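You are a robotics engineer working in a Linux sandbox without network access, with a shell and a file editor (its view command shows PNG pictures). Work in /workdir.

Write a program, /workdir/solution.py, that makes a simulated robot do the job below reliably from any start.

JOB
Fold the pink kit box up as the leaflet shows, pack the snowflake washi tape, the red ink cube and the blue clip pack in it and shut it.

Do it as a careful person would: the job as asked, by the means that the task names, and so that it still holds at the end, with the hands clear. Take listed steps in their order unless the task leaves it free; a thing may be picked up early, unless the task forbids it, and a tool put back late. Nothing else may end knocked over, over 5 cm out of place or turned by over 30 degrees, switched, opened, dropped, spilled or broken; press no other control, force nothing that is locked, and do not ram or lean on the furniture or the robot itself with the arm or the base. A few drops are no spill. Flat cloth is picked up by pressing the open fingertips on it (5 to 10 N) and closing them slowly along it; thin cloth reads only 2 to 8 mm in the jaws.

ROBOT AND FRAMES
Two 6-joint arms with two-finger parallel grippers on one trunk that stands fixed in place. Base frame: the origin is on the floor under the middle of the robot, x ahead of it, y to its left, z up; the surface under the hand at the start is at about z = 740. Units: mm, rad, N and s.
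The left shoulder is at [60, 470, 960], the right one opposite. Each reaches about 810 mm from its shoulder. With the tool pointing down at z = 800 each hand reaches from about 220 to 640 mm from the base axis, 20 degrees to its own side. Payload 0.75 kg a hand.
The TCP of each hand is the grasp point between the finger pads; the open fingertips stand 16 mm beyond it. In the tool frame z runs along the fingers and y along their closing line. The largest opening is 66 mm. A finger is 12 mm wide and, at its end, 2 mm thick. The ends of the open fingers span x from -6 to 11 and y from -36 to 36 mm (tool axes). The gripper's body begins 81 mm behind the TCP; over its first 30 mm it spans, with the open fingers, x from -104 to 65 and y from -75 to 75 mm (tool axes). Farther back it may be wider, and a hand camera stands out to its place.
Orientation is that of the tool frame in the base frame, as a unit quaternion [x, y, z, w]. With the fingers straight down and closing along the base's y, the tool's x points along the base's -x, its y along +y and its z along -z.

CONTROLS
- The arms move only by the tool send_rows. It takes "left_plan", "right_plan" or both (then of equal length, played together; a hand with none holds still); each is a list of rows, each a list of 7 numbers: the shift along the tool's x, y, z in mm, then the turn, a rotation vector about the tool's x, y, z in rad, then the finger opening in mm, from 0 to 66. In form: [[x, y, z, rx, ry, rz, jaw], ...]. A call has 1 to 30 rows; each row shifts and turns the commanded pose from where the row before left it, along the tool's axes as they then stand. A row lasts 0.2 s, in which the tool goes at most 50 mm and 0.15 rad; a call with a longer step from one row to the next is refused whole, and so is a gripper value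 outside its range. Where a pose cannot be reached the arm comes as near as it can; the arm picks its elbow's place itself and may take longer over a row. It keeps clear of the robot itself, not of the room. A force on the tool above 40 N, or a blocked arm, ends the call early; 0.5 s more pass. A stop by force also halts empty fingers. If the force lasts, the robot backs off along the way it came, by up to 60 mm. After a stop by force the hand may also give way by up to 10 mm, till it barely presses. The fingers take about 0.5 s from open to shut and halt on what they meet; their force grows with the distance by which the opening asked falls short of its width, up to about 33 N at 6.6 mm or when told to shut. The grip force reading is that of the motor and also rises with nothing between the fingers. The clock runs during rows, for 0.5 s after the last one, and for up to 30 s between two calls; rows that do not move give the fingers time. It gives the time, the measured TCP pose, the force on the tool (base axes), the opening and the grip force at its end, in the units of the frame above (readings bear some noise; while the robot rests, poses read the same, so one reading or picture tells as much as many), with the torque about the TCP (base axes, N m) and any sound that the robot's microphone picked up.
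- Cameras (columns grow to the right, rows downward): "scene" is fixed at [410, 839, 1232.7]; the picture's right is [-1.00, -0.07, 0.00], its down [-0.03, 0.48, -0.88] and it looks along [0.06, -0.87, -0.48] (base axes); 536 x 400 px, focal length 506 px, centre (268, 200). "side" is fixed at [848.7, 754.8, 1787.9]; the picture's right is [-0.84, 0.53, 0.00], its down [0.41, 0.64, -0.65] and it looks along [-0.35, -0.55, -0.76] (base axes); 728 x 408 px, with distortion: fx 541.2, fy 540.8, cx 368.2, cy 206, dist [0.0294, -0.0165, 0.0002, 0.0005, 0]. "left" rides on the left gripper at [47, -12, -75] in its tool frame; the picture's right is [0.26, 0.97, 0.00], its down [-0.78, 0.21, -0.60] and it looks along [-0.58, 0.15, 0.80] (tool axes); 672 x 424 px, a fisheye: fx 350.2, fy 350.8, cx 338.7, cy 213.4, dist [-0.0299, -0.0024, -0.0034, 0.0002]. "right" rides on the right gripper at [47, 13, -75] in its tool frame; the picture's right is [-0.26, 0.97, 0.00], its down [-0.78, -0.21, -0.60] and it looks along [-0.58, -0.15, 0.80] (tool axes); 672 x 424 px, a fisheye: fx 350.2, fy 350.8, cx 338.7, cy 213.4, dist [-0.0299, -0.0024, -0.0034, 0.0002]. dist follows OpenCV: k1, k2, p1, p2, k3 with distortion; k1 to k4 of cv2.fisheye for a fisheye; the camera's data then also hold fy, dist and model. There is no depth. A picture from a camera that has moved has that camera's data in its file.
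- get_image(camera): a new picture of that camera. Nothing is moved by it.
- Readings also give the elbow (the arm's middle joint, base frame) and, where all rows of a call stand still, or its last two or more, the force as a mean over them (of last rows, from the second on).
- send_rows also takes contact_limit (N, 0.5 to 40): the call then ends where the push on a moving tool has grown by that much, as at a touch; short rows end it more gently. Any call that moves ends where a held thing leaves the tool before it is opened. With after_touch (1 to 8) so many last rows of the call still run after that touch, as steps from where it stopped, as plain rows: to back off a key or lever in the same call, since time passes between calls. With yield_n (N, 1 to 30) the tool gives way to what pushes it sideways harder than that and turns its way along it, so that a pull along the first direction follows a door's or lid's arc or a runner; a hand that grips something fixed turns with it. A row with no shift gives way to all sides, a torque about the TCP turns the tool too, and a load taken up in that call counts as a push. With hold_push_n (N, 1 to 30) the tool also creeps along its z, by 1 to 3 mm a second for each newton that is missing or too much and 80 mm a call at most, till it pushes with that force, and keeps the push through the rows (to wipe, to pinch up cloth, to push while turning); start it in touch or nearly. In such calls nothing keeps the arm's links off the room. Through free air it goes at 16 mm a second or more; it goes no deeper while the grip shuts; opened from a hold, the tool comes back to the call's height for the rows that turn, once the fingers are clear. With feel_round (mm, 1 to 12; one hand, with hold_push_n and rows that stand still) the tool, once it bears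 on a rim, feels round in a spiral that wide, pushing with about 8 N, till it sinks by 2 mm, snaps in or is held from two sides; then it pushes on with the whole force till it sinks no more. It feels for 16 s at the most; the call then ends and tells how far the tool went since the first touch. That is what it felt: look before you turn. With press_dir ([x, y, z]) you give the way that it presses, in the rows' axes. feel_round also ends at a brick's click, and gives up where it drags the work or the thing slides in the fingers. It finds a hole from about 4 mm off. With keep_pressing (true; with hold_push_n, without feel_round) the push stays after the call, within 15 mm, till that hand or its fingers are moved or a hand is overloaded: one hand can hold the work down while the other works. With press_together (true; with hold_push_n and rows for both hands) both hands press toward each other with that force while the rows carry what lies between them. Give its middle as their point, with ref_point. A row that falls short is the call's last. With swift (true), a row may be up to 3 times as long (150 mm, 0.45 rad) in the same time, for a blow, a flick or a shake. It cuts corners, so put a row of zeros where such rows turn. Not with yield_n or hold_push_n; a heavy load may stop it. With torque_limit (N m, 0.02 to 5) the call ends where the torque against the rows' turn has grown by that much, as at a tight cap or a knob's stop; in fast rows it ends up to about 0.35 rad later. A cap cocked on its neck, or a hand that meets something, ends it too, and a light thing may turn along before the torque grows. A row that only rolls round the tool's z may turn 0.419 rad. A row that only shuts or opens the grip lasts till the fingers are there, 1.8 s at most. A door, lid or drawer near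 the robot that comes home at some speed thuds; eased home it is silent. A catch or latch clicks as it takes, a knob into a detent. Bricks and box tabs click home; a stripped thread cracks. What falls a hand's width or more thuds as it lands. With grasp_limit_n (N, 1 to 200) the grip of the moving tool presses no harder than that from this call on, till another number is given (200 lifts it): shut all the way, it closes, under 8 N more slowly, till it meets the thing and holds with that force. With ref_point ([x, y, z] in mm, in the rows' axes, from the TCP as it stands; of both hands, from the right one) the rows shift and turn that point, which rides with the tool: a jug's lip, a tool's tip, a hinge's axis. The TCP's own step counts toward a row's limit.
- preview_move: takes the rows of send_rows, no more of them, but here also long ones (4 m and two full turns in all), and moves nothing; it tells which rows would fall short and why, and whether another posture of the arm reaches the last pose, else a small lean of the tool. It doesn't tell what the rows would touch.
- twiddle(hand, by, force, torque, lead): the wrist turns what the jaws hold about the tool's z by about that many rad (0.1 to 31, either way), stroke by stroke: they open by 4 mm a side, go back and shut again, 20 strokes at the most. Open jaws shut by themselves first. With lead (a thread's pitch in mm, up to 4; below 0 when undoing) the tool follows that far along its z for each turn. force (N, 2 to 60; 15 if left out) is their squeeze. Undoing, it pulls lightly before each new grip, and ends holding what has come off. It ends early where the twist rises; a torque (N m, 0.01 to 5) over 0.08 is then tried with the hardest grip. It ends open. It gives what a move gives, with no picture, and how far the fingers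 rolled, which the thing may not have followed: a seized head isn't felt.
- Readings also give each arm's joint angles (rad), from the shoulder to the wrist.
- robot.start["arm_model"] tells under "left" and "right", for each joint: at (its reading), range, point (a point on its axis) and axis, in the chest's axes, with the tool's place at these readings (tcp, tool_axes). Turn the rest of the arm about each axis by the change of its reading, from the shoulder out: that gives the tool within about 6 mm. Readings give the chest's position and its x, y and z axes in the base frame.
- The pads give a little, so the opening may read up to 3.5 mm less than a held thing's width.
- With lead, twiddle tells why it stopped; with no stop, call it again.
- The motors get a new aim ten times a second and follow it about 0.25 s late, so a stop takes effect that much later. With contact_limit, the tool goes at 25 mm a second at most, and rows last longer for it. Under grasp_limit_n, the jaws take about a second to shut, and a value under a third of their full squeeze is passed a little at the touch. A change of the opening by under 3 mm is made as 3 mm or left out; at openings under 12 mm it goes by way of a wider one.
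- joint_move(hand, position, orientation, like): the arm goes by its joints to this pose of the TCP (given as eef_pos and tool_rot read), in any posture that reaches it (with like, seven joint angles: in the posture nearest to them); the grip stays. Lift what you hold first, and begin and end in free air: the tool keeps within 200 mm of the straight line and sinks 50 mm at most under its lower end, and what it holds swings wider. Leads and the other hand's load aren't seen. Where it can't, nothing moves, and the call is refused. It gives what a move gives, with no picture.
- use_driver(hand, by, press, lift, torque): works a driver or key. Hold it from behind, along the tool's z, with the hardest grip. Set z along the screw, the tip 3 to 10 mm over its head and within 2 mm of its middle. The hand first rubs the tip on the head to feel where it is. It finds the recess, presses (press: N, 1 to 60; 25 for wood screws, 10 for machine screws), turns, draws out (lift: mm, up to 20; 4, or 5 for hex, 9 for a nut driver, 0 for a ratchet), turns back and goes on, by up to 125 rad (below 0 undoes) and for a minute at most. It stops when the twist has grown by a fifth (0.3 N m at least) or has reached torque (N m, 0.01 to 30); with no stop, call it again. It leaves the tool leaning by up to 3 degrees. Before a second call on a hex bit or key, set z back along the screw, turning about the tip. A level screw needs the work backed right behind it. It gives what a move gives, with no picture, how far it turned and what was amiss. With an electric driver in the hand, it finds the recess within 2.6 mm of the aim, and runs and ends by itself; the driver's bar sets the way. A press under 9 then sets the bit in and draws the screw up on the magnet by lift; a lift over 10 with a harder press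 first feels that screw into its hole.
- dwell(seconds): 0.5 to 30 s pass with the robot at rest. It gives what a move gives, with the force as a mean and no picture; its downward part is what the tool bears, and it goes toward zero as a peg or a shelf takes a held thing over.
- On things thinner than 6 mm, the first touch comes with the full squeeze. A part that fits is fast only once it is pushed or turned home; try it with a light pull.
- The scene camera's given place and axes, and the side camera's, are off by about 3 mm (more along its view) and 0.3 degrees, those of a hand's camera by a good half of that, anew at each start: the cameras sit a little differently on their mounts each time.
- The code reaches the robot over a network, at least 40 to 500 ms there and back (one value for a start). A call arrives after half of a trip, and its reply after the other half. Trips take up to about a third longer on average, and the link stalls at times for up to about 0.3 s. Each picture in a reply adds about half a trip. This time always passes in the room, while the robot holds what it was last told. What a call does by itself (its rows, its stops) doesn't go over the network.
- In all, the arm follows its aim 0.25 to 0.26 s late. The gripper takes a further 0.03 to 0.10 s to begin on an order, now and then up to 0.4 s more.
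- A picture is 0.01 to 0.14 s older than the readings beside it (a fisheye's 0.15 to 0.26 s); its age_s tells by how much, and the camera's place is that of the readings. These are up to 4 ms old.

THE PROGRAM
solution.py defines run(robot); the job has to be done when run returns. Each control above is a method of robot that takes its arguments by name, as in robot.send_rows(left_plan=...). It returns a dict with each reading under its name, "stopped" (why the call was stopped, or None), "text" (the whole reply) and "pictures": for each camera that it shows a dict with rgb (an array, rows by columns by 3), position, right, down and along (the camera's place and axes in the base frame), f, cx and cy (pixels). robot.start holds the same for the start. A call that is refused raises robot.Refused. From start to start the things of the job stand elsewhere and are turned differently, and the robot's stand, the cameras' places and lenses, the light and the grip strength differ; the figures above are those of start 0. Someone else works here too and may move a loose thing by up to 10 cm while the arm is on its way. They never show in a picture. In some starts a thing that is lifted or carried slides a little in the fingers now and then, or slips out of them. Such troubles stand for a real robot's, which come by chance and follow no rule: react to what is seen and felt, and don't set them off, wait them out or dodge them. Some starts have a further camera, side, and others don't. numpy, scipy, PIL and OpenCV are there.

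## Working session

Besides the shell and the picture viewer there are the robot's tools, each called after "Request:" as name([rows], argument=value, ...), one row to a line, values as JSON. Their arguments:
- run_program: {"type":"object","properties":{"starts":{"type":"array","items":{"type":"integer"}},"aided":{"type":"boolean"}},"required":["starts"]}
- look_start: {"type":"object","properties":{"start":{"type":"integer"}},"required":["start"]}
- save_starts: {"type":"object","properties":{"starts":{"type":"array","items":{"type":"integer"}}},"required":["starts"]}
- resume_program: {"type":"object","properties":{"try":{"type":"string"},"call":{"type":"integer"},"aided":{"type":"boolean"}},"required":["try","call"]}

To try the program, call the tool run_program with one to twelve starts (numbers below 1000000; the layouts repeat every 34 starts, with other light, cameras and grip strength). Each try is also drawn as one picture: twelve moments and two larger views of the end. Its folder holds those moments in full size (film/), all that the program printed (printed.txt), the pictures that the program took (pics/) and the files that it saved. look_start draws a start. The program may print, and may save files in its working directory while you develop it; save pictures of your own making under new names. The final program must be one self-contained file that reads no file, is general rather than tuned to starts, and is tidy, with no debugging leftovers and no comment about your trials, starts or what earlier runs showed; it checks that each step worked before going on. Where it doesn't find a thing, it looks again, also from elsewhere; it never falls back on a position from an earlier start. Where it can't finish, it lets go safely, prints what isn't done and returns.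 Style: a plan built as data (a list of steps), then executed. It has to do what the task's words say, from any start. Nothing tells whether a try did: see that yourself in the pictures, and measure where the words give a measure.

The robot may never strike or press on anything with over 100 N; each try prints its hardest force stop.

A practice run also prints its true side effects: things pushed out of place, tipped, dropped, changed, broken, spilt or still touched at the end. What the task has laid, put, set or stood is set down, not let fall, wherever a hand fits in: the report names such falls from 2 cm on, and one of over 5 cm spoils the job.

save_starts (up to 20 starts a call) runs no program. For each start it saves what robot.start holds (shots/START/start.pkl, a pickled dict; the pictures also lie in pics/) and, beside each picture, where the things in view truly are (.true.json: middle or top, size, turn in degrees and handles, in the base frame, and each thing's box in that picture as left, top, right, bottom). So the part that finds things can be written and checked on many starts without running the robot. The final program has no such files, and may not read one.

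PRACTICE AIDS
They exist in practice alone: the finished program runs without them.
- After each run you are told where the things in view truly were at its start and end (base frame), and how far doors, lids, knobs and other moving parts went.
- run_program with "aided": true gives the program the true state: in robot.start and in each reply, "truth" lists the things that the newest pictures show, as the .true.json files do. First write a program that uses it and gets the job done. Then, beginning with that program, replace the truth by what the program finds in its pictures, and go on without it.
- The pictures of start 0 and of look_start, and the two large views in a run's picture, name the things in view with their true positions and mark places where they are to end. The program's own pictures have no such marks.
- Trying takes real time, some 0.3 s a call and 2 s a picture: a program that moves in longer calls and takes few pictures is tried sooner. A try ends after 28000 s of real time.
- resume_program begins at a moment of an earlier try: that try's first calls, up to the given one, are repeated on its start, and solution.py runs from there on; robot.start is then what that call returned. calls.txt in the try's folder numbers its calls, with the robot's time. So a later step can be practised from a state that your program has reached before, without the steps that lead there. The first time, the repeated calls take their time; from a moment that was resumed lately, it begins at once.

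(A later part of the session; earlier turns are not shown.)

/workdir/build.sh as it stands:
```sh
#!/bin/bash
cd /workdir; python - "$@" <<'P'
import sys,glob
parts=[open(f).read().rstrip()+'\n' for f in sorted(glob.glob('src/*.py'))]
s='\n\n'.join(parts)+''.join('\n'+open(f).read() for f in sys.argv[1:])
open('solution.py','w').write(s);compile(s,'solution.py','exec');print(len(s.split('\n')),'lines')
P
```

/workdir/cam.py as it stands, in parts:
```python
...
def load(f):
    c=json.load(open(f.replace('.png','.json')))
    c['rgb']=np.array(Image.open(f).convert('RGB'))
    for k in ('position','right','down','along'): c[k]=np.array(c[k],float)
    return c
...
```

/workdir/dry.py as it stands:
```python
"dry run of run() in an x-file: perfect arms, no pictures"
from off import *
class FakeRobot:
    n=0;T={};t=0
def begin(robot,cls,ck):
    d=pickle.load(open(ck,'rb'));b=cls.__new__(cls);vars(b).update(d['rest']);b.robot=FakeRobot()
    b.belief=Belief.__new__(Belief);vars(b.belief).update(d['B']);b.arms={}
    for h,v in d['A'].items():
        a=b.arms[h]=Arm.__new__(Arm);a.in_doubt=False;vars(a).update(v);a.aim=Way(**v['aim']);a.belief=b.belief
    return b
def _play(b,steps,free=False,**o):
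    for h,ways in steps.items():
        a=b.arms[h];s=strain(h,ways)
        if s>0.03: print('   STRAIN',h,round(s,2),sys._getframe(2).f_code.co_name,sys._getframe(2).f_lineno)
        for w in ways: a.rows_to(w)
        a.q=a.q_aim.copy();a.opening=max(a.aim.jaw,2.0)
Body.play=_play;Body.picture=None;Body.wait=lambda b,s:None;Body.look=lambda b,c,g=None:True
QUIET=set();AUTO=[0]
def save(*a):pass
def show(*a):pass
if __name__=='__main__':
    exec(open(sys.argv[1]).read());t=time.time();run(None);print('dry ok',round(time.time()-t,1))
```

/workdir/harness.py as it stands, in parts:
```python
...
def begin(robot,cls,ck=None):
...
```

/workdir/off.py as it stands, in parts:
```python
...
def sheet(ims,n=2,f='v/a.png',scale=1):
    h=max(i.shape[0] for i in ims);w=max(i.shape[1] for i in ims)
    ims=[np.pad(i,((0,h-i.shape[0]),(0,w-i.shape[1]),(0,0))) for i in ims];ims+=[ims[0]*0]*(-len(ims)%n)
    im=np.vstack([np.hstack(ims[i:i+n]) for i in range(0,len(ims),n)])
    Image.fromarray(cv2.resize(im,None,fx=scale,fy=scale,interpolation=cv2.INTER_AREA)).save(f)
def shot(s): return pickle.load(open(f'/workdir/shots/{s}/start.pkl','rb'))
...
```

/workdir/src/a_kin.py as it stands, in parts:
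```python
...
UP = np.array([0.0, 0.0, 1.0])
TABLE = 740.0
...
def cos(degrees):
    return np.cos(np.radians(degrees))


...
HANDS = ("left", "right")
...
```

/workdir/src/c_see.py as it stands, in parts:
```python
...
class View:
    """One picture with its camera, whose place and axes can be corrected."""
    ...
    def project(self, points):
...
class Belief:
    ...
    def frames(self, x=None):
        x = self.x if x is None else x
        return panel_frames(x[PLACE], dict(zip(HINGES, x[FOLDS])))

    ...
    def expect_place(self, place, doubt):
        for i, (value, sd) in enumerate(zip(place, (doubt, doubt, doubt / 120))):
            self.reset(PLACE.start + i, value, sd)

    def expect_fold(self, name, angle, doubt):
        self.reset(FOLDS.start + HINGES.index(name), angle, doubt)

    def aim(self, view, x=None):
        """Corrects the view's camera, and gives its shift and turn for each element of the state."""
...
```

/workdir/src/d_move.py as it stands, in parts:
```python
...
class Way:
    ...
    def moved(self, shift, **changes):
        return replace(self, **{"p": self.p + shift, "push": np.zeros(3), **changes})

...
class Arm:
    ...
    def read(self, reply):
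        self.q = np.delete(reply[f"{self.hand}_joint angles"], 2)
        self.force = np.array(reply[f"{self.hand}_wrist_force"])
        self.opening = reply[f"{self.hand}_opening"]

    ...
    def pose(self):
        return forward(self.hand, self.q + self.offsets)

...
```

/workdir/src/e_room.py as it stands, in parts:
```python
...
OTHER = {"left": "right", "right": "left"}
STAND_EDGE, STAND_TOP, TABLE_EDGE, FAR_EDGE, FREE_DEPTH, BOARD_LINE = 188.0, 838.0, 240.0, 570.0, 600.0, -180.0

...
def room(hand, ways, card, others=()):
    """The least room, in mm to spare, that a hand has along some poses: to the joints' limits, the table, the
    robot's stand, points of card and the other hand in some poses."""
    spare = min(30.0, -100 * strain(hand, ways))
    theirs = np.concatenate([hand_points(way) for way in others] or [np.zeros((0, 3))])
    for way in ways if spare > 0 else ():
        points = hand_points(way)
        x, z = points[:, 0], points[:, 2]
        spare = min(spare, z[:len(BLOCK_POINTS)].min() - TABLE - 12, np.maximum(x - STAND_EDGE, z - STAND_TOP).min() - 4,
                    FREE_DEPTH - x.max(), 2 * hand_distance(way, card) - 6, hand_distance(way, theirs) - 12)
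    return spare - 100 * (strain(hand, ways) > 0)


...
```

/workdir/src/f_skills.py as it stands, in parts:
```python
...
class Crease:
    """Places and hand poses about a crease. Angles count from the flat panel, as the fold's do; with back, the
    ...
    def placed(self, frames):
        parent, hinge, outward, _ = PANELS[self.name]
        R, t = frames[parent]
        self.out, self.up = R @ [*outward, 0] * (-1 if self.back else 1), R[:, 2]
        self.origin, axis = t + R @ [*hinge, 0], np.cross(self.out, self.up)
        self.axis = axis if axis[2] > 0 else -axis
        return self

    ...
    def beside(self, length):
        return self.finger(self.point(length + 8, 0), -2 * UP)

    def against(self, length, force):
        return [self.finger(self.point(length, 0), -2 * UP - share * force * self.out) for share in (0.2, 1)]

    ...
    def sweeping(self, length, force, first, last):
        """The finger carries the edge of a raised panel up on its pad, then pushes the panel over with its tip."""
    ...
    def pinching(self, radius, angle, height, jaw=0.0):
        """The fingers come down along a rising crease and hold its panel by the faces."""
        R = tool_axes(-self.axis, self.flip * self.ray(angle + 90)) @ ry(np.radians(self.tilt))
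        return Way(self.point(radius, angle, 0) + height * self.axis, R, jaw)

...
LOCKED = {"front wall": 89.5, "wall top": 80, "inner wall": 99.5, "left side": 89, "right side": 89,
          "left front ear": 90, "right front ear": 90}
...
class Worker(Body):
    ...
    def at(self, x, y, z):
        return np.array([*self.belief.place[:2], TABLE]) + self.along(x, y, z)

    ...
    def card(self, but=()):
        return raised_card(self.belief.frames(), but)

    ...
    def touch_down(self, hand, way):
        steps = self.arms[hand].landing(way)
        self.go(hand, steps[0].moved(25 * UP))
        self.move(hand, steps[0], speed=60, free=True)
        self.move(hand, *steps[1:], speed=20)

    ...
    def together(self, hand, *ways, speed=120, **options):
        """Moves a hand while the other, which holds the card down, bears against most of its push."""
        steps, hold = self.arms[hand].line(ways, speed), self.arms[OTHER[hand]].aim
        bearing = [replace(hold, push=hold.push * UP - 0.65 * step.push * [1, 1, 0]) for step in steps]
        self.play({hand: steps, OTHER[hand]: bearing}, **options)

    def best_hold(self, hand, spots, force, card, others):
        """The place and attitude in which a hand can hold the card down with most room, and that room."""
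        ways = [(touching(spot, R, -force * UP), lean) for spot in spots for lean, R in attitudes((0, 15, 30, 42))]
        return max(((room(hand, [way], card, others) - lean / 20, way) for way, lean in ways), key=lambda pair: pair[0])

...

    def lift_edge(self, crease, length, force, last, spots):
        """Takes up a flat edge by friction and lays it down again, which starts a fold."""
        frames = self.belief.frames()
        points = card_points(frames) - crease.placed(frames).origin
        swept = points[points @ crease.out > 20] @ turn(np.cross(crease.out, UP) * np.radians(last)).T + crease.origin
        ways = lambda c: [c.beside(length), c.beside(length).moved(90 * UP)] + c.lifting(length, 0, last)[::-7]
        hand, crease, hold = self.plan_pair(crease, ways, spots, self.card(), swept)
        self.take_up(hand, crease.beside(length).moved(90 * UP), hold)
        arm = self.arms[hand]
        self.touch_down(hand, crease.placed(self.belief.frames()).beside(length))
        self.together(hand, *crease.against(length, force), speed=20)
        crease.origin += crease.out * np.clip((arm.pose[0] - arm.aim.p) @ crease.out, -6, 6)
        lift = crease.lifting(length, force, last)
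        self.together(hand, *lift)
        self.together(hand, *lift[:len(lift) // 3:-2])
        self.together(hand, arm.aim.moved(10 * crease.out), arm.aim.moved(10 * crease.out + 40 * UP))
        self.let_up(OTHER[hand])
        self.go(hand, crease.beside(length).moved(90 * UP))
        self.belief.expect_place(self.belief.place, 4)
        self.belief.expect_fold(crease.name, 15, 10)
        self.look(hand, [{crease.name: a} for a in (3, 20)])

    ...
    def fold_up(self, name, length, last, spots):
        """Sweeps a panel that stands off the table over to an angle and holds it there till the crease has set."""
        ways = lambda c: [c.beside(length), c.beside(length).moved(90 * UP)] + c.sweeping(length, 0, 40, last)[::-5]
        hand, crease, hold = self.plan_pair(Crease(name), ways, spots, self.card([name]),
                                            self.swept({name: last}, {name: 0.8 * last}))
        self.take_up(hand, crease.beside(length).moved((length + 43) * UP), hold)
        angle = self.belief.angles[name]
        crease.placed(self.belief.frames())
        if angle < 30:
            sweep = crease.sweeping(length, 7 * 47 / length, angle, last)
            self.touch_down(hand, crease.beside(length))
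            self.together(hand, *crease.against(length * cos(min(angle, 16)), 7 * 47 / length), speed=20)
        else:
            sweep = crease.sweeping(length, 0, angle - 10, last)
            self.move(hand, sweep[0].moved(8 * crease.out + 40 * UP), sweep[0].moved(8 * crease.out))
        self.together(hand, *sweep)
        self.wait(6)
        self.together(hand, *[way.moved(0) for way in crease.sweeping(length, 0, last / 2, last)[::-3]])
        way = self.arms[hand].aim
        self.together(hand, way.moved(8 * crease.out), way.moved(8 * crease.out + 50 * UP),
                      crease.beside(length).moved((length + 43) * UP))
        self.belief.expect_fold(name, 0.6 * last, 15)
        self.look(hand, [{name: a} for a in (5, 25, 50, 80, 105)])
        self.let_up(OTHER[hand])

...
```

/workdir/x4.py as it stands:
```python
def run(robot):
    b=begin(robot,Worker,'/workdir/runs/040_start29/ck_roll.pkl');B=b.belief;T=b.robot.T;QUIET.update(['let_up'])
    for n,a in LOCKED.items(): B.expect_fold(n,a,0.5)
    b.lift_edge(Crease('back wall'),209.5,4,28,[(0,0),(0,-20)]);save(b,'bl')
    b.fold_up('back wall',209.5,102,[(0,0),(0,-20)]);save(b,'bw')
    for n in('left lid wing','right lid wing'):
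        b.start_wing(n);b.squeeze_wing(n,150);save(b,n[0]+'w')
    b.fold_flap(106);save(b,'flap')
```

```bash
cd /workdir && cat > t18.py <<'E'
from dry import *
b=begin(None,Worker,'/workdir/runs/040_start29/ck_roll.pkl');B=b.belief
for n,a in LOCKED.items(): B.expect_fold(n,a,0.5)
B.expect_fold('back wall',60,2);B.expect_fold('lid',2,2)
for name,flip in(('left lid wing',1),('right lid wing',-1)):
  for tilt in(12,25,38):
    c=Crease(name,flip=flip,tilt=tilt).placed(B.frames())
    W=[c.pinching(27,a,24) for a in np.linspace(0,112,7)];w=c.pinching(27,0,24,32);W=[w.moved(-75*w.R[:,2],jaw=66)]+W
    print(name,tilt,[round(room('left',[w],b.card([name]))) for w in W],W[1].R[:,2],W[-1].R[:,2])
    for y in(-25,-15,5):
        r,h=b.best_hold('right',[b.at(0,y,3)],20,b.card(),W);print('   ',y,round(r),h.R[:,2])
E
python t18.py; ./build.sh harness.py x4.py; python dry.py x4.py 2>&1 | tail -20
```

```text
left lid wing 12 [30, 7, 17, 21, 19, 17, 14, 3] [ 0.2  -0.46 -0.86] [-0.08 -0.29 -0.95]
    -25 9 [-0.26  0.   -0.97]
    -15 16 [-0.22  0.13 -0.97]
    5 29 [ 0.13  0.22 -0.97]
left lid wing 25 [21, 1, 20, 30, 30, 30, 30, 20] [ 0.42 -0.43 -0.8 ] [-0.16 -0.08 -0.98]
    -25 2 [-0.22  0.13 -0.97]
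    -15 14 [-0.22  0.13 -0.97]
    5 15 [-0.13  0.22 -0.97]
left lid wing 38 [30, 10, 30, 30, 30, 30, 30, 27] [ 0.61 -0.38 -0.7 ] [-0.23  0.14 -0.96]
    -25 -2 [-0.22  0.13 -0.97]
    -15 3 [-0.13  0.22 -0.97]
    5 10 [-0.25  0.43 -0.87]
right lid wing 12 [-15, 1, 3, 21, 19, 17, 14, 3] [-0.21 -0.46 -0.86] [ 0.07 -0.29 -0.95]
    -25 13 [ 0.26 -0.   -0.97]
    -15 19 [ 0.22  0.13 -0.97]
    5 29 [ 0.13  0.22 -0.97]
right lid wing 25 [-57, -25, -21, 2, 30, 30, 30, 19] [-0.43 -0.42 -0.8 ] [ 0.16 -0.08 -0.98]
    -25 12 [ 0.5  -0.   -0.87]
    -15 13 [ 0.22  0.13 -0.97]
    5 16 [ 0.13  0.22 -0.97]
right lid wing 38 [-116, -47, -116, -116, 3, 30, 30, 30] [-0.62 -0.36 -0.7 ] [ 0.23  0.13 -0.96]
    -25 12 [ 0.5  -0.   -0.87]
    -15 12 [ 0.5  -0.   -0.87]
    5 10 [-0.25  0.43 -0.87]
1286 lines
   plan 29 left Crease(name='back wall', back=False, flip=1, pitch=76.0, gap=40.0, tilt=0) [ 0.13  0.22 -0.97]
   plan 4 left Crease(name='back wall', back=False, flip=1, pitch=76.0, gap=40.0, tilt=0) [-0.43  0.25 -0.87]
   plan 2 left Crease(name='left lid wing', back=False, flip=1, pitch=76.0, gap=40.0, tilt=12) [ 0.13  0.22 -0.97]
   plan 29 left Crease(name='left lid wing', back=False, flip=-1, pitch=76.0, gap=40.0, tilt=0) [ 0.13  0.22 -0.97]
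   plan -99 None None None
Traceback (most recent call last):
  File "/workdir/dry.py", line 22, in <module>
    exec(open(sys.argv[1]).read());t=time.time();run(None);print('dry ok',round(time.time()-t,1))
                                                 ~~~^^^^^^
  File "<string>", line 7, in run
  File "/workdir/src/f_skills.py", line 361, in start_wing
    self.turn_round(name, 27, 24, 112, [(0, -15), (0, 5)], (-25, -12, 12, 25))
    ~~~~~~~~~~~~~~~^^^^^^^^^^^^^^^^^^^^^^^^^^^^^^^^^^^^^^^^^^^^^^^^^^^^^^^^^^^
  File "/workdir/src/f_skills.py", line 342, in turn_round
    hand, crease, hold = self.plan_pair(Crease(name), ways, spots, self.card([name, *(upright or ())]), self.card(), tilts)
                         ~~~~~~~~~~~~~~^^^^^^^^^^^^^^^^^^^^^^^^^^^^^^^^^^^^^^^^^^^^^^^^^^^^^^^^^^^^^^^^^^^^^^^^^^^^^^^^^^^^
  File "/workdir/src/f_skills.py", line 266, in plan_pair
    raise Trouble("there is no room for both hands")
off.Trouble: there is no room for both hands
```

```bash
cd /workdir && python - <<'E'
import json,glob
for s in range(34):
    T={}
    for f in glob.glob(f'shots/{s}/pics/*.true.json')+glob.glob(f'shots/{s}/*.true.json'):
        d=json.load(open(f))
        for t in (d if isinstance(d,list) else d.get('things',d)): T[t['name']]=t
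    if s==0: print([ (k) for k in T]); print([T[k] for k in T if 'leaf' in k or 'board' in k or 'washi' in k])
    L=[t for k,t in T.items() if 'leaf' in k]
    print(s,[(t['centre'],t.get('yaw')) for t in L],end=' | ')
E
```

```text
['pink kit box', 'snowflake washi tape', 'pink kit box inside', 'red ink cube', 'blue clip pack', 'pink kit box front wall', 'pink kit box wall top', 'pink kit box inner wall', 'pink kit box left front ear', 'pink kit box left side', 'pink kit box right front ear', 'pink kit box right side', 'pink kit box back wall', 'pink kit box left back ear', 'goods board', 'pink kit box right back ear']
[{'name': 'snowflake washi tape', 'centre': [393.0, -103.0, 757.0], 'size': [42.0, 42.0, 19.0], 'yaw': 31.0, 'tilt': 0, 'foot_top_z': [748.0, 767.0], 'box': [84, 48, 135, 103]}, {'name': 'goods board', 'centre': [413.0, -179.0, 744.0], 'size': [120.0, 240.0, 8.0], 'yaw': -169.0, 'tilt': 0, 'foot_top_z': [740.0, 748.0], 'box': [-18, -15, 180, 159]}]
0 [] | 1 [] | 2 [] | 3 [] | 4 [] | 5 [] | 6 [] | 7 [] | 8 [] | 9 [] | 10 [] | 11 [] | 12 [] | 13 [] | 14 [] | 15 [] | 16 [] | 17 [] | 18 [] | 19 [] | 20 [] | 21 [] | 22 [] | 23 [] | 24 [] | 25 [] | 26 [] | 27 [] | 28 [] | 29 [] | 30 [] | 31 [] | 32 [] | 33 [] | 
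```

```bash
cd /workdir && cat > t19.py <<'E'
from off import *
ims=[]
for s in range(34):
    st=shot(s);v=View('scene',st['pictures']['scene']);im=v.rgb.copy()
    for x,c in((570,(255,0,0)),(620,(0,0,255))):
        p=v.project(np.array([[x,y,740.] for y in np.linspace(-400,450,20)])).astype(np.int32);cv2.polylines(im,[p],False,c,1)
    ims.append(im[:,:420])
sheet(ims[:20],5,scale=0.75)
E
python t19.py
```

```text
(no output)
```

View /workdir/v/a.png

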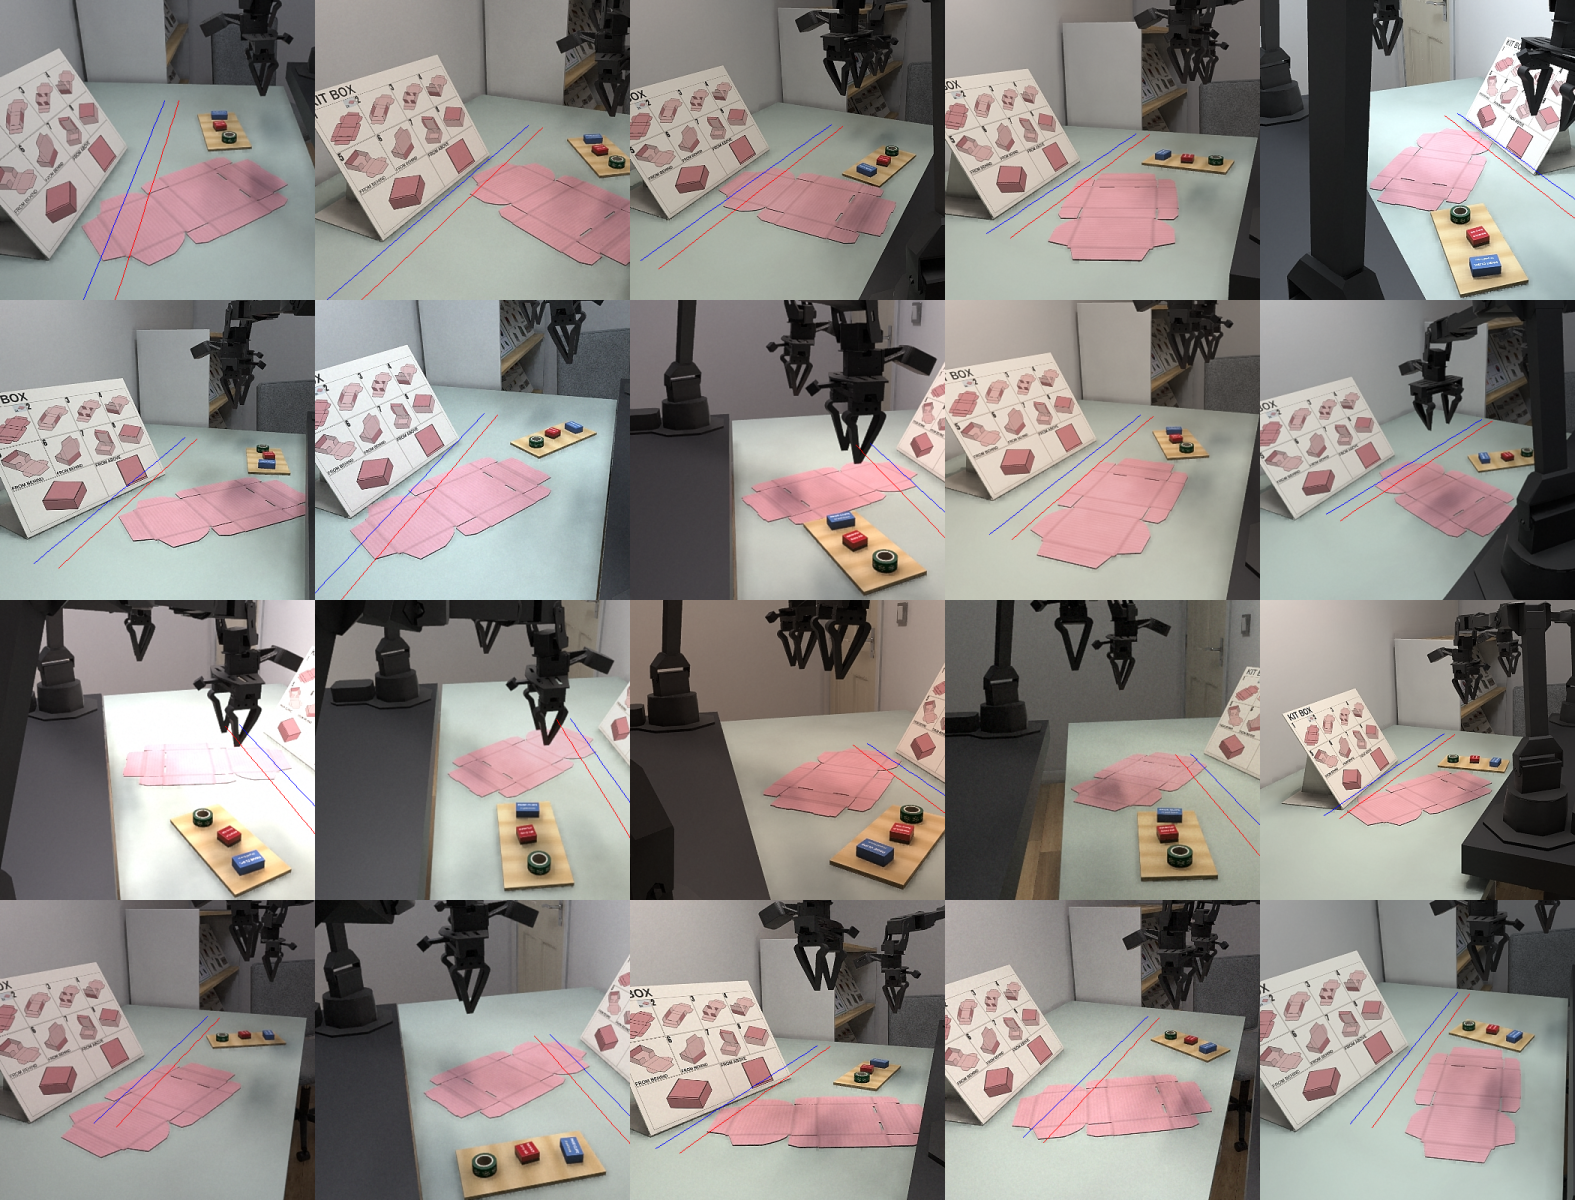

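```bash
cd /workdir && python - <<'E'
import re
s=open('src/e_room.py').read()
s=s.replace("STAND_EDGE, STAND_TOP, TABLE_EDGE, FAR_EDGE, FREE_DEPTH, BOARD_LINE = 188.0, 838.0, 240.0, 570.0, 600.0, -180.0","STAND_EDGE, STAND_TOP, TABLE_EDGE, FAR_EDGE, BOARD_LINE = 188.0, 838.0, 240.0, 570.0, -180.0")
s=s.replace("FREE_DEPTH - x.max(), ","(FAR_EDGE + 0.45 * (z - TABLE) - x).min(), ")
open('src/e_room.py','w').write(s)
E
grep -n FREE_DEPTH src/*; python t18.py | grep wing;  python dry.py x4.py 2>&1 | tail -20
```

```text
left lid wing 12 [30, 7, 17, 21, 19, 17, 14, 3] [ 0.2  -0.46 -0.86] [-0.08 -0.29 -0.95]
left lid wing 25 [21, 1, 20, 30, 30, 30, 30, 20] [ 0.42 -0.43 -0.8 ] [-0.16 -0.08 -0.98]
left lid wing 38 [30, 10, 30, 30, 30, 30, 30, 27] [ 0.61 -0.38 -0.7 ] [-0.23  0.14 -0.96]
right lid wing 12 [30, 22, 22, 21, 19, 17, 14, 3] [-0.21 -0.46 -0.86] [ 0.07 -0.29 -0.95]
right lid wing 25 [26, 30, 30, 30, 30, 30, 30, 19] [-0.43 -0.42 -0.8 ] [ 0.16 -0.08 -0.98]
right lid wing 38 [-116, -1, -116, -116, 3, 30, 30, 30] [-0.62 -0.36 -0.7 ] [ 0.23  0.13 -0.96]
   plan 29 left Crease(name='back wall', back=False, flip=1, pitch=76.0, gap=40.0, tilt=0) [ 0.13  0.22 -0.97]
   plan 4 left Crease(name='back wall', back=False, flip=1, pitch=76.0, gap=40.0, tilt=0) [-0.43  0.25 -0.87]
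   plan 2 left Crease(name='left lid wing', back=False, flip=1, pitch=76.0, gap=40.0, tilt=12) [ 0.13  0.22 -0.97]
   plan 29 left Crease(name='left lid wing', back=False, flip=-1, pitch=76.0, gap=40.0, tilt=0) [ 0.13  0.22 -0.97]
   plan 16 left Crease(name='right lid wing', back=False, flip=-1, pitch=76.0, gap=40.0, tilt=25) [ 0.13  0.22 -0.97]
   plan 29 left Crease(name='right lid wing', back=False, flip=-1, pitch=76.0, gap=40.0, tilt=0) [ 0.13  0.22 -0.97]
   plan 12 left Crease(name='lid flap', back=False, flip=1, pitch=76.0, gap=40.0, tilt=-22) [-0.13  0.22 -0.97]
dry ok 6.5
```

```bash
cd /workdir && ./build.sh harness.py x4.py
```

```text
1286 lines
```

Request:
resume_program(try="040_start29", call=398, aided=true)

```text
start 29: the program crashed; ended at 1094 s after 35 calls; force stops 0; side effects: kb board was pushed out of place; picture: runs/041_start29/film.png
truly, at the start (base frame, mm): pink kit box middle [396.0, 140.0, 741.0], turned -16.0 degrees; snowflake washi tape middle [475.0, -236.0, 757.0], turned -97.0 degrees; pink kit box inside top [396.0, 142.0, 743.0], turned -16.0 degrees; red ink cube middle [400.0, -213.0, 757.0], turned 71.0 degrees; blue clip pack middle [336.0, -166.0, 757.0], turned 57.0 degrees; goods board middle [403.0, -205.0, 744.0], turned 63.0 degrees; pink kit box front wall middle [371.0, 53.0, 741.0], turned to -0.0 degrees (shut 90.0, open 0.0); pink kit box left front ear middle [275.0, 78.0, 741.0], turned to -0.0 degrees (shut 90.0, open 0.0); pink kit box wall top middle [364.0, 27.0, 741.0], turned to -0.0 degrees (shut 90.0, open 0.0); pink kit box inner wall middle [357.0, 2.0, 741.0], turned to 0.0 degrees (shut 90.0, open 0.0); pink kit box left side middle [299.0, 167.0, 741.0], turned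 to -0.0 degrees (shut 90.0, open 0.0); pink kit box right front ear middle [467.0, 24.0, 741.0], turned to -0.0 degrees (shut 90.0, open 0.0); pink kit box back wall middle [420.0, 227.0, 741.0], turned to -0.0 degrees (shut 90.0, open 0.0); pink kit box right side middle [492.0, 113.0, 741.0], turned to -0.0 degrees (shut 90.0, open 0.0); pink kit box left back ear middle [324.0, 254.0, 741.0], turned to 0.0 degrees (shut 90.0, open 0.0); pink kit box right back ear middle [516.0, 200.0, 741.0], turned to 0.0 degrees (shut 90.0, open 0.0)
truly, at the end (base frame, mm): pink kit box middle [361.0, 12.0, 741.0], turned 0.0 degrees; snowflake washi tape middle [474.0, -326.0, 757.0], turned -93.0 degrees; pink kit box inside top [361.0, 14.0, 743.0], turned 0.0 degrees; red ink cube middle [398.0, -304.0, 757.0], turned 75.0 degrees; blue clip pack middle [331.0, -263.0, 757.0], turned 61.0 degrees; pink kit box wall top middle [361.0, -52.0, 789.0], turned to 79.3 degrees (shut 90.0, open 0.0); pink kit box right side middle [438.0, 12.0, 765.0], turned to 88.8 degrees (shut 90.0, open 0.0); pink kit box inner wall middle [361.0, -48.0, 767.0], turned to 99.6 degrees (shut 90.0, open 0.0); pink kit box front wall middle [361.0, -55.0, 765.0], turned to 89.5 degrees (shut 90.0, open 0.0); pink kit box right back ear middle [411.0, 77.0, 766.0], turned to 85.8 degrees (shut 90.0, open 0.0); pink kit box left front ear middle [313.0, -51.0, 766.0], turned to 89.6 degrees (shut 90.0, open 0.0); pink kit box left side middle [284.0, 12.0, 765.0], turned to 88.8 degrees (shut 90.0, open 0.0); pink kit box left back ear middle [310.0, 77.0, 766.0], turned to 86.3 degrees (shut 90.0, open 0.0); pink kit box back wall middle [361.0, 102.0, 742.0], turned to 0.0 degrees (shut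 90.0, open 0.0); pink kit box lid middle [361.0, 187.0, 742.0], turned to -0.0 degrees (shut 90.0, open 0.0); pink kit box right lid wing middle [450.0, 190.0, 742.0], turned to 1.2 degrees (shut 90.0, open 0.0)
truly, parts that move: pink kit box front wall turns from 90 (shut) to 0 (open) degrees: -0 at the start, -0 to 91.3 on the way, 89.5 at the end; pink kit box left front ear turns from 90 (shut) to 0 (open) degrees: -0 at the start, -0 to 107.4 on the way, 89.6 at the end; pink kit box wall top turns from 90 (shut) to 0 (open) degrees: -0 at the start, -0 to 97.1 on the way, 79.3 at the end; pink kit box inner wall turns from 90 (shut) to 0 (open) degrees: 0 at the start, 0 to 110.7 on the way, 99.6 at the end; pink kit box left side turns from 90 (shut) to 0 (open) degrees: -0 at the start, -0 to 90.2 on the way, 88.8 at the end; pink kit box right front ear turns from 90 (shut) to 0 (open) degrees: -0 at the start, -0 to 112.7 on the way, 89.6 at the end; pink kit box back wall turns from 90 (shut) to 0 (open) degrees: -0 at the start, -7.5 to 0.1 on the way, 0 at the end; pink kit box right side turns from 90 (shut) to 0 (open) degrees: -0 at the start, -0 to 91.7 on the way, 88.8 at the end
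   plan 29 left Crease(name='back wall', back=False, flip=1, pitch=76.0, gap=40.0, tilt=0) [ 0.1  0.2 -1. ]
   look 404 left ok (143, 161) [357.3  14.7  -0.4] 
408 lift_edge:1047 l 361,13,0 fw=90 lfe=90 wt=79 iw=100 ls=89 rfe=90 rs=89 lbe=86 rbe=86 rlw=1 |@4,261,7 e 4,4,2 F -3,10,12 o40.8
409 lift_edge:1050 l 361,13,0  |@-3,232,102 e -3,-6,0 F 0,-0,-1 o40.1
410 lift_edge:1051 l 361,13,0  |@-1,251,46 e -1,-6,1 F 1,-2,0 o40.1
411 lift_edge:1052 l 361,13,0  |@-0,268,84 e -0,0,-1 F -0,-0,-2 o40.1
   look 415 left ok (144, 149) [357.   15.2   0. ] 
== bl call 415 t 1038
   plan 5 left Crease(name='back wall', back=False, flip=1, pitch=76.0, gap=40.0, tilt=0) [-0.4  0.2 -0.9]
   look 421 left ok (148, 147) [357.1  15.1  -0. ] 
425 fold_up:1076 l 361,12,0  |@3,262,7 e 3,6,2 F -3,9,13 o40.8
427 fold_up:1080 l 361,12,0  |@-2,9,199 e -2,1,-0 F -2,5,-1 o40.1
429 fold_up:1082 l 361,12,0  |@-1,167,164 e -1,0,1 F 4,-2,-1 o40.1
430 fold_up:1084 l 361,12,0  |@-3,265,256 e -3,1,-1 F 3,-2,-0 o40.1
   look 431 left ok (151, 150) [357.2  15.1  -0. ] 
== bw call 433 t 1094
   plan -99 None None None
Traceback (most recent call last):
  File "solution.py", line 1284, in run
    b.start_wing(n);b.squeeze_wing(n,150);save(b,n[0]+'w')
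    ~~~~~~~~~~~~^^^
  File "solution.py", line 1117, in start_wing
    self.turn_round(name, 27, 24, 112, [(0, -15), (0, 5)], (-25, -12, 12, 25))
    ~~~~~~~~~~~~~~~^^^^^^^^^^^^^^^^^^^^^^^^^^^^^^^^^^^^^^^^^^^^^^^^^^^^^^^^^^^
  File "solution.py", line 1098, in turn_round
    hand, crease, hold = self.plan_pair(Crease(name), ways, spots, self.card([name, *(upright or ())]), self.card(), tilts)
                         ~~~~~~~~~~~~~~^^^^^^^^^^^^^^^^^^^^^^^^^^^^^^^^^^^^^^^^^^^^^^^^^^^^^^^^^^^^^^^^^^^^^^^^^^^^^^^^^^^^
  File "solution.py", line 1022, in plan_pair
    raise Trouble("there is no room for both hands")
<run_path>.Trouble: there is no room for both hands
```

```bash
cd /workdir && python - <<'E'
s=open('src/f_skills.py').read()
s=s.replace('''    def lift_edge(self, crease, length, force, last, spots):''','''    def find_edge(self, hand, crease, length, reach, force):
        """Sets a fingertip on the table beside a panel and slides it against the edge."""
        arm = self.arms[hand]
        self.touch_down(hand, crease.placed(self.belief.frames()).beside(length))
        crease.origin += UP * np.clip((arm.pose[0] - arm.aim.p)[2], -3, 5)
        self.together(hand, *crease.against(reach, force), speed=20)

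    def lift_edge(self, crease, length, force, last, spots):''')
s=s.replace('''        self.touch_down(hand, crease.placed(self.belief.frames()).beside(length))
        self.together(hand, *crease.against(length, force), speed=20)
''','''        self.find_edge(hand, crease, length, length, force)
''')
s=s.replace('''            sweep = crease.sweeping(length, 7 * 47 / length, angle, last)
            self.touch_down(hand, crease.beside(length))
            self.together(hand, *crease.against(length * cos(min(angle, 16)), 7 * 47 / length), speed=20)
''','''            self.find_edge(hand, crease, length, length * cos(min(angle, 16)), 7 * 47 / length)
            sweep = crease.sweeping(length, 7 * 47 / length, angle, last)
''')
open('src/f_skills.py','w').write(s)
s=open('x4.py').read().replace("209.5,4,28","209.5,7,28")
open('x4.py','w').write(s)
E
./build.sh harness.py x4.py; python dry.py x4.py | tail -1
```

```text
1291 lines
dry ok 6.7
```

Request:
resume_program(try="040_start29", call=398, aided=true)

```text
start 29: the program crashed; ended at 1092 s after 35 calls; force stops 0; side effects: kb board was pushed out of place; picture: runs/042_start29/film.png
truly, at the start (base frame, mm): pink kit box middle [396.0, 140.0, 741.0], turned -16.0 degrees; snowflake washi tape middle [475.0, -236.0, 757.0], turned -97.0 degrees; pink kit box inside top [396.0, 142.0, 743.0], turned -16.0 degrees; red ink cube middle [400.0, -213.0, 757.0], turned 71.0 degrees; blue clip pack middle [336.0, -166.0, 757.0], turned 57.0 degrees; goods board middle [403.0, -205.0, 744.0], turned 63.0 degrees; pink kit box front wall middle [371.0, 53.0, 741.0], turned to -0.0 degrees (shut 90.0, open 0.0); pink kit box left front ear middle [275.0, 78.0, 741.0], turned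 to -0.0 degrees (shut 90.0, open 0.0); pink kit box wall top middle [364.0, 27.0, 741.0], turned to -0.0 degrees (shut 90.0, open 0.0); pink kit box inner wall middle [357.0, 2.0, 741.0], turned to 0.0 degrees (shut 90.0, open 0.0); pink kit box left side middle [299.0, 167.0, 741.0], turned to -0.0 degrees (shut 90.0, open 0.0); pink kit box right front ear middle [467.0, 24.0, 741.0], turned to -0.0 degrees (shut 90.0, open 0.0); pink kit box back wall middle [420.0, 227.0, 741.0], turned to -0.0 degrees (shut 90.0, open 0.0); pink kit box right side middle [492.0, 113.0, 741.0], turned to -0.0 degrees (shut 90.0, open 0.0); pink kit box left back ear middle [324.0, 254.0, 741.0], turned to 0.0 degrees (shut 90.0, open 0.0); pink kit box right back ear middle [516.0, 200.0, 741.0], turned to 0.0 degrees (shut 90.0, open 0.0)
truly, at the end (base frame, mm): pink kit box middle [361.0, 12.0, 741.0], turned 0.0 degrees; snowflake washi tape middle [474.0, -326.0, 757.0], turned -93.0 degrees; pink kit box inside top [361.0, 13.0, 743.0], turned 0.0 degrees; red ink cube middle [398.0, -304.0, 757.0], turned 75.0 degrees; blue clip pack middle [331.0, -263.0, 757.0], turned 61.0 degrees; pink kit box wall top middle [361.0, -52.0, 789.0], turned to 79.3 degrees (shut 90.0, open 0.0); pink kit box right side middle [438.0, 12.0, 765.0], turned to 88.8 degrees (shut 90.0, open 0.0); pink kit box inner wall middle [361.0, -48.0, 767.0], turned to 99.6 degrees (shut 90.0, open 0.0); pink kit box front wall middle [361.0, -55.0, 765.0], turned to 89.5 degrees (shut 90.0, open 0.0); pink kit box right back ear middle [411.0, 77.0, 766.0], turned to 85.9 degrees (shut 90.0, open 0.0); pink kit box left front ear middle [313.0, -52.0, 766.0], turned to 89.6 degrees (shut 90.0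, open 0.0); pink kit box left side middle [284.0, 11.0, 765.0], turned to 88.8 degrees (shut 90.0, open 0.0); pink kit box back wall middle [360.0, 96.0, 757.0], turned to 41.6 degrees (shut 90.0, open 0.0); pink kit box left back ear middle [310.0, 76.0, 766.0], turned to 86.4 degrees (shut 90.0, open 0.0); pink kit box lid flap middle [360.0, 201.0, 885.0], turned to 1.5 degrees (shut 90.0, open 0.0); pink kit box lid middle [360.0, 151.0, 821.0], turned to 10.1 degrees (shut 90.0, open 0.0)
truly, parts that move: pink kit box front wall turns from 90 (shut) to 0 (open) degrees: -0 at the start, -0 to 89.5 on the way, 89.5 at the end; pink kit box left front ear turns from 90 (shut) to 0 (open) degrees: -0 at the start, -0 to 89.6 on the way, 89.6 at the end; pink kit box wall top turns from 90 (shut) to 0 (open) degrees: -0 at the start, -0 to 79.3 on the way, 79.3 at the end; pink kit box inner wall turns from 90 (shut) to 0 (open) degrees: 0 at the start, 0 to 99.7 on the way, 99.6 at the end; pink kit box left side turns from 90 (shut) to 0 (open) degrees: -0 at the start, -0 to 88.8 on the way, 88.8 at the end; pink kit box right front ear turns from 90 (shut) to 0 (open) degrees: -0 at the start, -0 to 89.6 on the way, 89.6 at the end; pink kit box back wall turns from 90 (shut) to 0 (open) degrees: -0 at the start, -0 to 84.5 on the way, 41.6 at the end; pink kit box right side turns from 90 (shut) to 0 (open) degrees: -0 at the start, -0 to 88.8 on the way, 88.8 at the end
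   plan 29 left Crease(name='back wall', back=False, flip=1, pitch=76.0, gap=40.0, tilt=0) [ 0.1  0.2 -1. ]
   look 404 left ok (145, 162) [357.2  14.7  -0.4] 
408 find_edge:1042 l 361,13,0 fw=90 lfe=90 wt=79 iw=100 ls=89 rfe=90 rs=89 lbe=86 rbe=86 rlw=1 |@1,255,7 e 1,-2,1 F -2,9,3 o41.3
409 lift_edge:1056 l 361,13,0 bw=11 flap=4 |@0,230,103 e 0,-2,1 F 2,4,-1 o40.6
410 lift_edge:1057 l 361,13,0 lid=13 |@-0,251,46 e -0,-1,0 F 0,6,2 o41.0
411 lift_edge:1058 l 361,13,0 bw=0 flap=1 |@-0,262,84 e -0,1,-2 F -0,-1,-2 o40.1
   look 415 left ok (146, 166) [357.1  15.   -0. ] lid=1/5
== bl call 415 t 1038
   plan 5 left Crease(name='back wall', back=False, flip=1, pitch=76.0, gap=40.0, tilt=0) [-0.4  0.2 -0.9]
   look 421 left ok (148, 147) [357.4  14.9   0. ] lid=1/5
425 find_edge:1042 l 361,13,0 lid=3 |@4,261,7 e 4,5,0 F -1,6,9 o40.3
427 fold_up:1085 l 361,12,0 bw=83 lbe=89 rbe=89 flap=3 lid=24 |@-1,9,201 e -1,1,1 F -2,5,-1 o40.1
429 fold_up:1087 l 361,12,0 bw=46 lbe=86 rbe=86 flap=2 lid=11 |@-1,166,166 e -1,-0,1 F 3,-3,-0 o40.1
430 fold_up:1089 l 361,12,0 bw=42 |@-3,264,258 e -3,-0,-1 F 2,-2,1 o40.1
   look 431 left ok (84, 97) [357.5  15.    0.1] bw=50/42 lid=1/10
== bw call 433 t 1092
   plan -99 None None None
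Traceback (most recent call last):
  File "solution.py", line 1289, in run
    b.start_wing(n);b.squeeze_wing(n,150);save(b,n[0]+'w')
    ~~~~~~~~~~~~^^^
  File "solution.py", line 1122, in start_wing
    self.turn_round(name, 27, 24, 112, [(0, -15), (0, 5)], (-25, -12, 12, 25))
    ~~~~~~~~~~~~~~~^^^^^^^^^^^^^^^^^^^^^^^^^^^^^^^^^^^^^^^^^^^^^^^^^^^^^^^^^^^
  File "solution.py", line 1103, in turn_round
    hand, crease, hold = self.plan_pair(Crease(name), ways, spots, self.card([name, *(upright or ())]), self.card(), tilts)
                         ~~~~~~~~~~~~~~^^^^^^^^^^^^^^^^^^^^^^^^^^^^^^^^^^^^^^^^^^^^^^^^^^^^^^^^^^^^^^^^^^^^^^^^^^^^^^^^^^^^
  File "solution.py", line 1022, in plan_pair
    raise Trouble("there is no room for both hands")
<run_path>.Trouble: there is no room for both hands
```

```bash
cd /workdir && cat > t18.py <<'E'
from dry import *
b=begin(None,Worker,'/workdir/runs/042_start29/ck_bw.pkl');B=b.belief
for bw,lid in((42,5),(42,10),(47,15)):
 B.expect_fold('back wall',bw,2);B.expect_fold('lid',lid,2)
 for place in((360,15,0),(330,15,0),(360,-40,0),(360,-80,0),(400,15,0),(360,70,0),(360,15,-20),(360,15,20)):
  B.expect_place(np.array(place)*[1,1,1/57.3],1);o=[]
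  for name in('left lid wing','right lid wing'):
    best=[]
    for hand in HANDS:
     for flip in(1,-1):
      for tilt in(-50,-38,-25,-12,12,25,38,50):
        c=Crease(name,flip=flip,tilt=tilt).placed(B.frames())
        W=[c.pinching(27,a,24) for a in np.linspace(0,112,9)];w=c.pinching(27,0,24,32);W=[w.moved(-75*w.R[:,2],jaw=66)]+W
        best.append((round(room(hand,W,b.card([name]))),hand[0],flip,tilt))
    o.append(sorted(best)[::-1][:3])
  print(bw,lid,place,*o)
E
python t18.py
```

```text
42 5 (360, 15, 0) [(-10, 'l', -1, -12), (-18, 'l', 1, 38), (-33, 'l', -1, 12)] [(6, 'l', -1, 25), (3, 'l', -1, 12), (-11, 'l', 1, -12)]
42 5 (330, 15, 0) [(-10, 'l', -1, -12), (-18, 'l', 1, 38), (-33, 'l', -1, 12)] [(19, 'l', -1, 25), (5, 'l', 1, -25), (3, 'l', -1, 12)]
42 5 (360, -40, 0) [(-10, 'l', -1, -12), (-18, 'l', 1, 38), (-33, 'l', -1, 12)] [(6, 'l', -1, 25), (3, 'l', -1, 12), (-11, 'l', 1, -12)]
42 5 (360, -80, 0) [(0, 'l', 1, 25), (-18, 'l', 1, 38), (-33, 'l', -1, 12)] [(6, 'l', -1, 25), (3, 'l', -1, 12), (-32, 'l', -1, -12)]
42 5 (400, 15, 0) [(-10, 'l', -1, -12), (-18, 'l', 1, 38), (-30, 'l', 1, 50)] [(3, 'l', -1, 12), (-11, 'l', 1, -12), (-32, 'l', -1, -12)]
42 5 (360, 70, 0) [(-10, 'l', -1, -12), (-33, 'l', -1, 12), (-39, 'l', 1, 50)] [(8, 'l', 1, -25), (6, 'l', -1, 25), (3, 'l', -1, 12)]
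42 5 (360, 15, -20) [(8, 'l', -1, -25), (-10, 'l', -1, -12), (-33, 'l', -1, 12)] [(-32, 'l', -1, -12), (-33, 'l', 1, 12), (-33, 'l', -1, -25)]
42 5 (360, 15, 20) [(-5, 'l', 1, 25), (-18, 'l', 1, 38), (-39, 'l', 1, 50)] [(30, 'l', -1, 38), (19, 'l', -1, 50), (19, 'l', -1, 25)]
42 10 (360, 15, 0) [(-10, 'l', -1, -12), (-11, 'l', 1, 38), (-33, 'l', -1, 12)] [(13, 'l', -1, 25), (3, 'l', -1, 12), (-32, 'l', -1, -12)]
42 10 (330, 15, 0) [(2, 'l', 1, 25), (-11, 'l', 1, 38), (-33, 'l', -1, 12)] [(19, 'l', -1, 25), (3, 'l', -1, 12), (-6, 'l', -1, 38)]
42 10 (360, -40, 0) [(-11, 'l', 1, 38), (-33, 'l', -1, 12), (-34, 'l', 1, 50)] [(13, 'l', -1, 25), (3, 'l', -1, 12), (-32, 'l', -1, -12)]
42 10 (360, -80, 0) [(3, 'l', 1, 25), (-11, 'l', 1, 38), (-33, 'l', -1, 12)] [(13, 'l', -1, 25), (3, 'l', -1, 12), (-32, 'l', -1, -12)]
42 10 (400, 15, 0) [(-10, 'l', -1, -12), (-11, 'l', 1, 38), (-30, 'l', 1, 50)] [(3, 'l', -1, 12), (-27, 'l', -1, 25), (-32, 'l', -1, -12)]
42 10 (360, 70, 0) [(-10, 'l', -1, -12), (-11, 'l', 1, 38), (-33, 'l', -1, 12)] [(13, 'l', -1, 25), (3, 'l', -1, 12), (-11, 'l', 1, -12)]
42 10 (360, 15, -20) [(8, 'l', -1, -25), (-10, 'l', -1, -12), (-33, 'l', -1, 12)] [(-32, 'l', -1, -12), (-33, 'l', 1, 12), (-33, 'l', -1, -25)]
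42 10 (360, 15, 20) [(2, 'l', 1, 12), (1, 'l', 1, 25), (-11, 'l', 1, 38)] [(30, 'l', -1, 38), (20, 'l', -1, 50), (19, 'l', -1, 25)]
47 15 (360, 15, 0) [(4, 'l', 1, 38), (4, 'l', -1, -38), (3, 'l', 1, 12)] [(19, 'l', -1, 25), (3, 'l', -1, 12), (-32, 'l', -1, -12)]
47 15 (330, 15, 0) [(8, 'l', 1, 25), (6, 'l', -1, -25), (4, 'l', 1, 38)] [(19, 'l', -1, 25), (5, 'l', -1, 38), (3, 'l', -1, 12)]
47 15 (360, -40, 0) [(19, 'l', -1, -38), (7, 'l', 1, 25), (6, 'l', -1, -25)] [(19, 'l', -1, 25), (3, 'l', -1, 12), (-32, 'l', -1, -12)]
47 15 (360, -80, 0) [(15, 'l', -1, -38), (12, 'l', 1, 25), (8, 'l', -1, -25)] [(3, 'l', -1, 12), (-32, 'l', -1, -12), (-33, 'l', -1, -25)]
47 15 (400, 15, 0) [(5, 'l', -1, -38), (4, 'l', 1, 38), (3, 'l', 1, 12)] [(3, 'l', -1, 12), (-32, 'l', -1, -12), (-33, 'l', -1, -25)]
47 15 (360, 70, 0) [(4, 'l', 1, 38), (3, 'l', 1, 12), (-10, 'l', -1, -12)] [(19, 'l', -1, 25), (3, 'l', -1, 12), (-32, 'l', -1, -12)]
47 15 (360, 15, -20) [(5, 'l', -1, -25), (-10, 'l', -1, -12), (-12, 'l', 1, 50)] [(-32, 'l', -1, -12), (-33, 'l', -1, -25), (-34, 'l', -1, -38)]
47 15 (360, 15, 20) [(12, 'l', 1, 25), (4, 'l', 1, 38), (3, 'l', 1, 12)] [(30, 'l', -1, 38), (19, 'l', -1, 25), (18, 'l', -1, 50)]
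```

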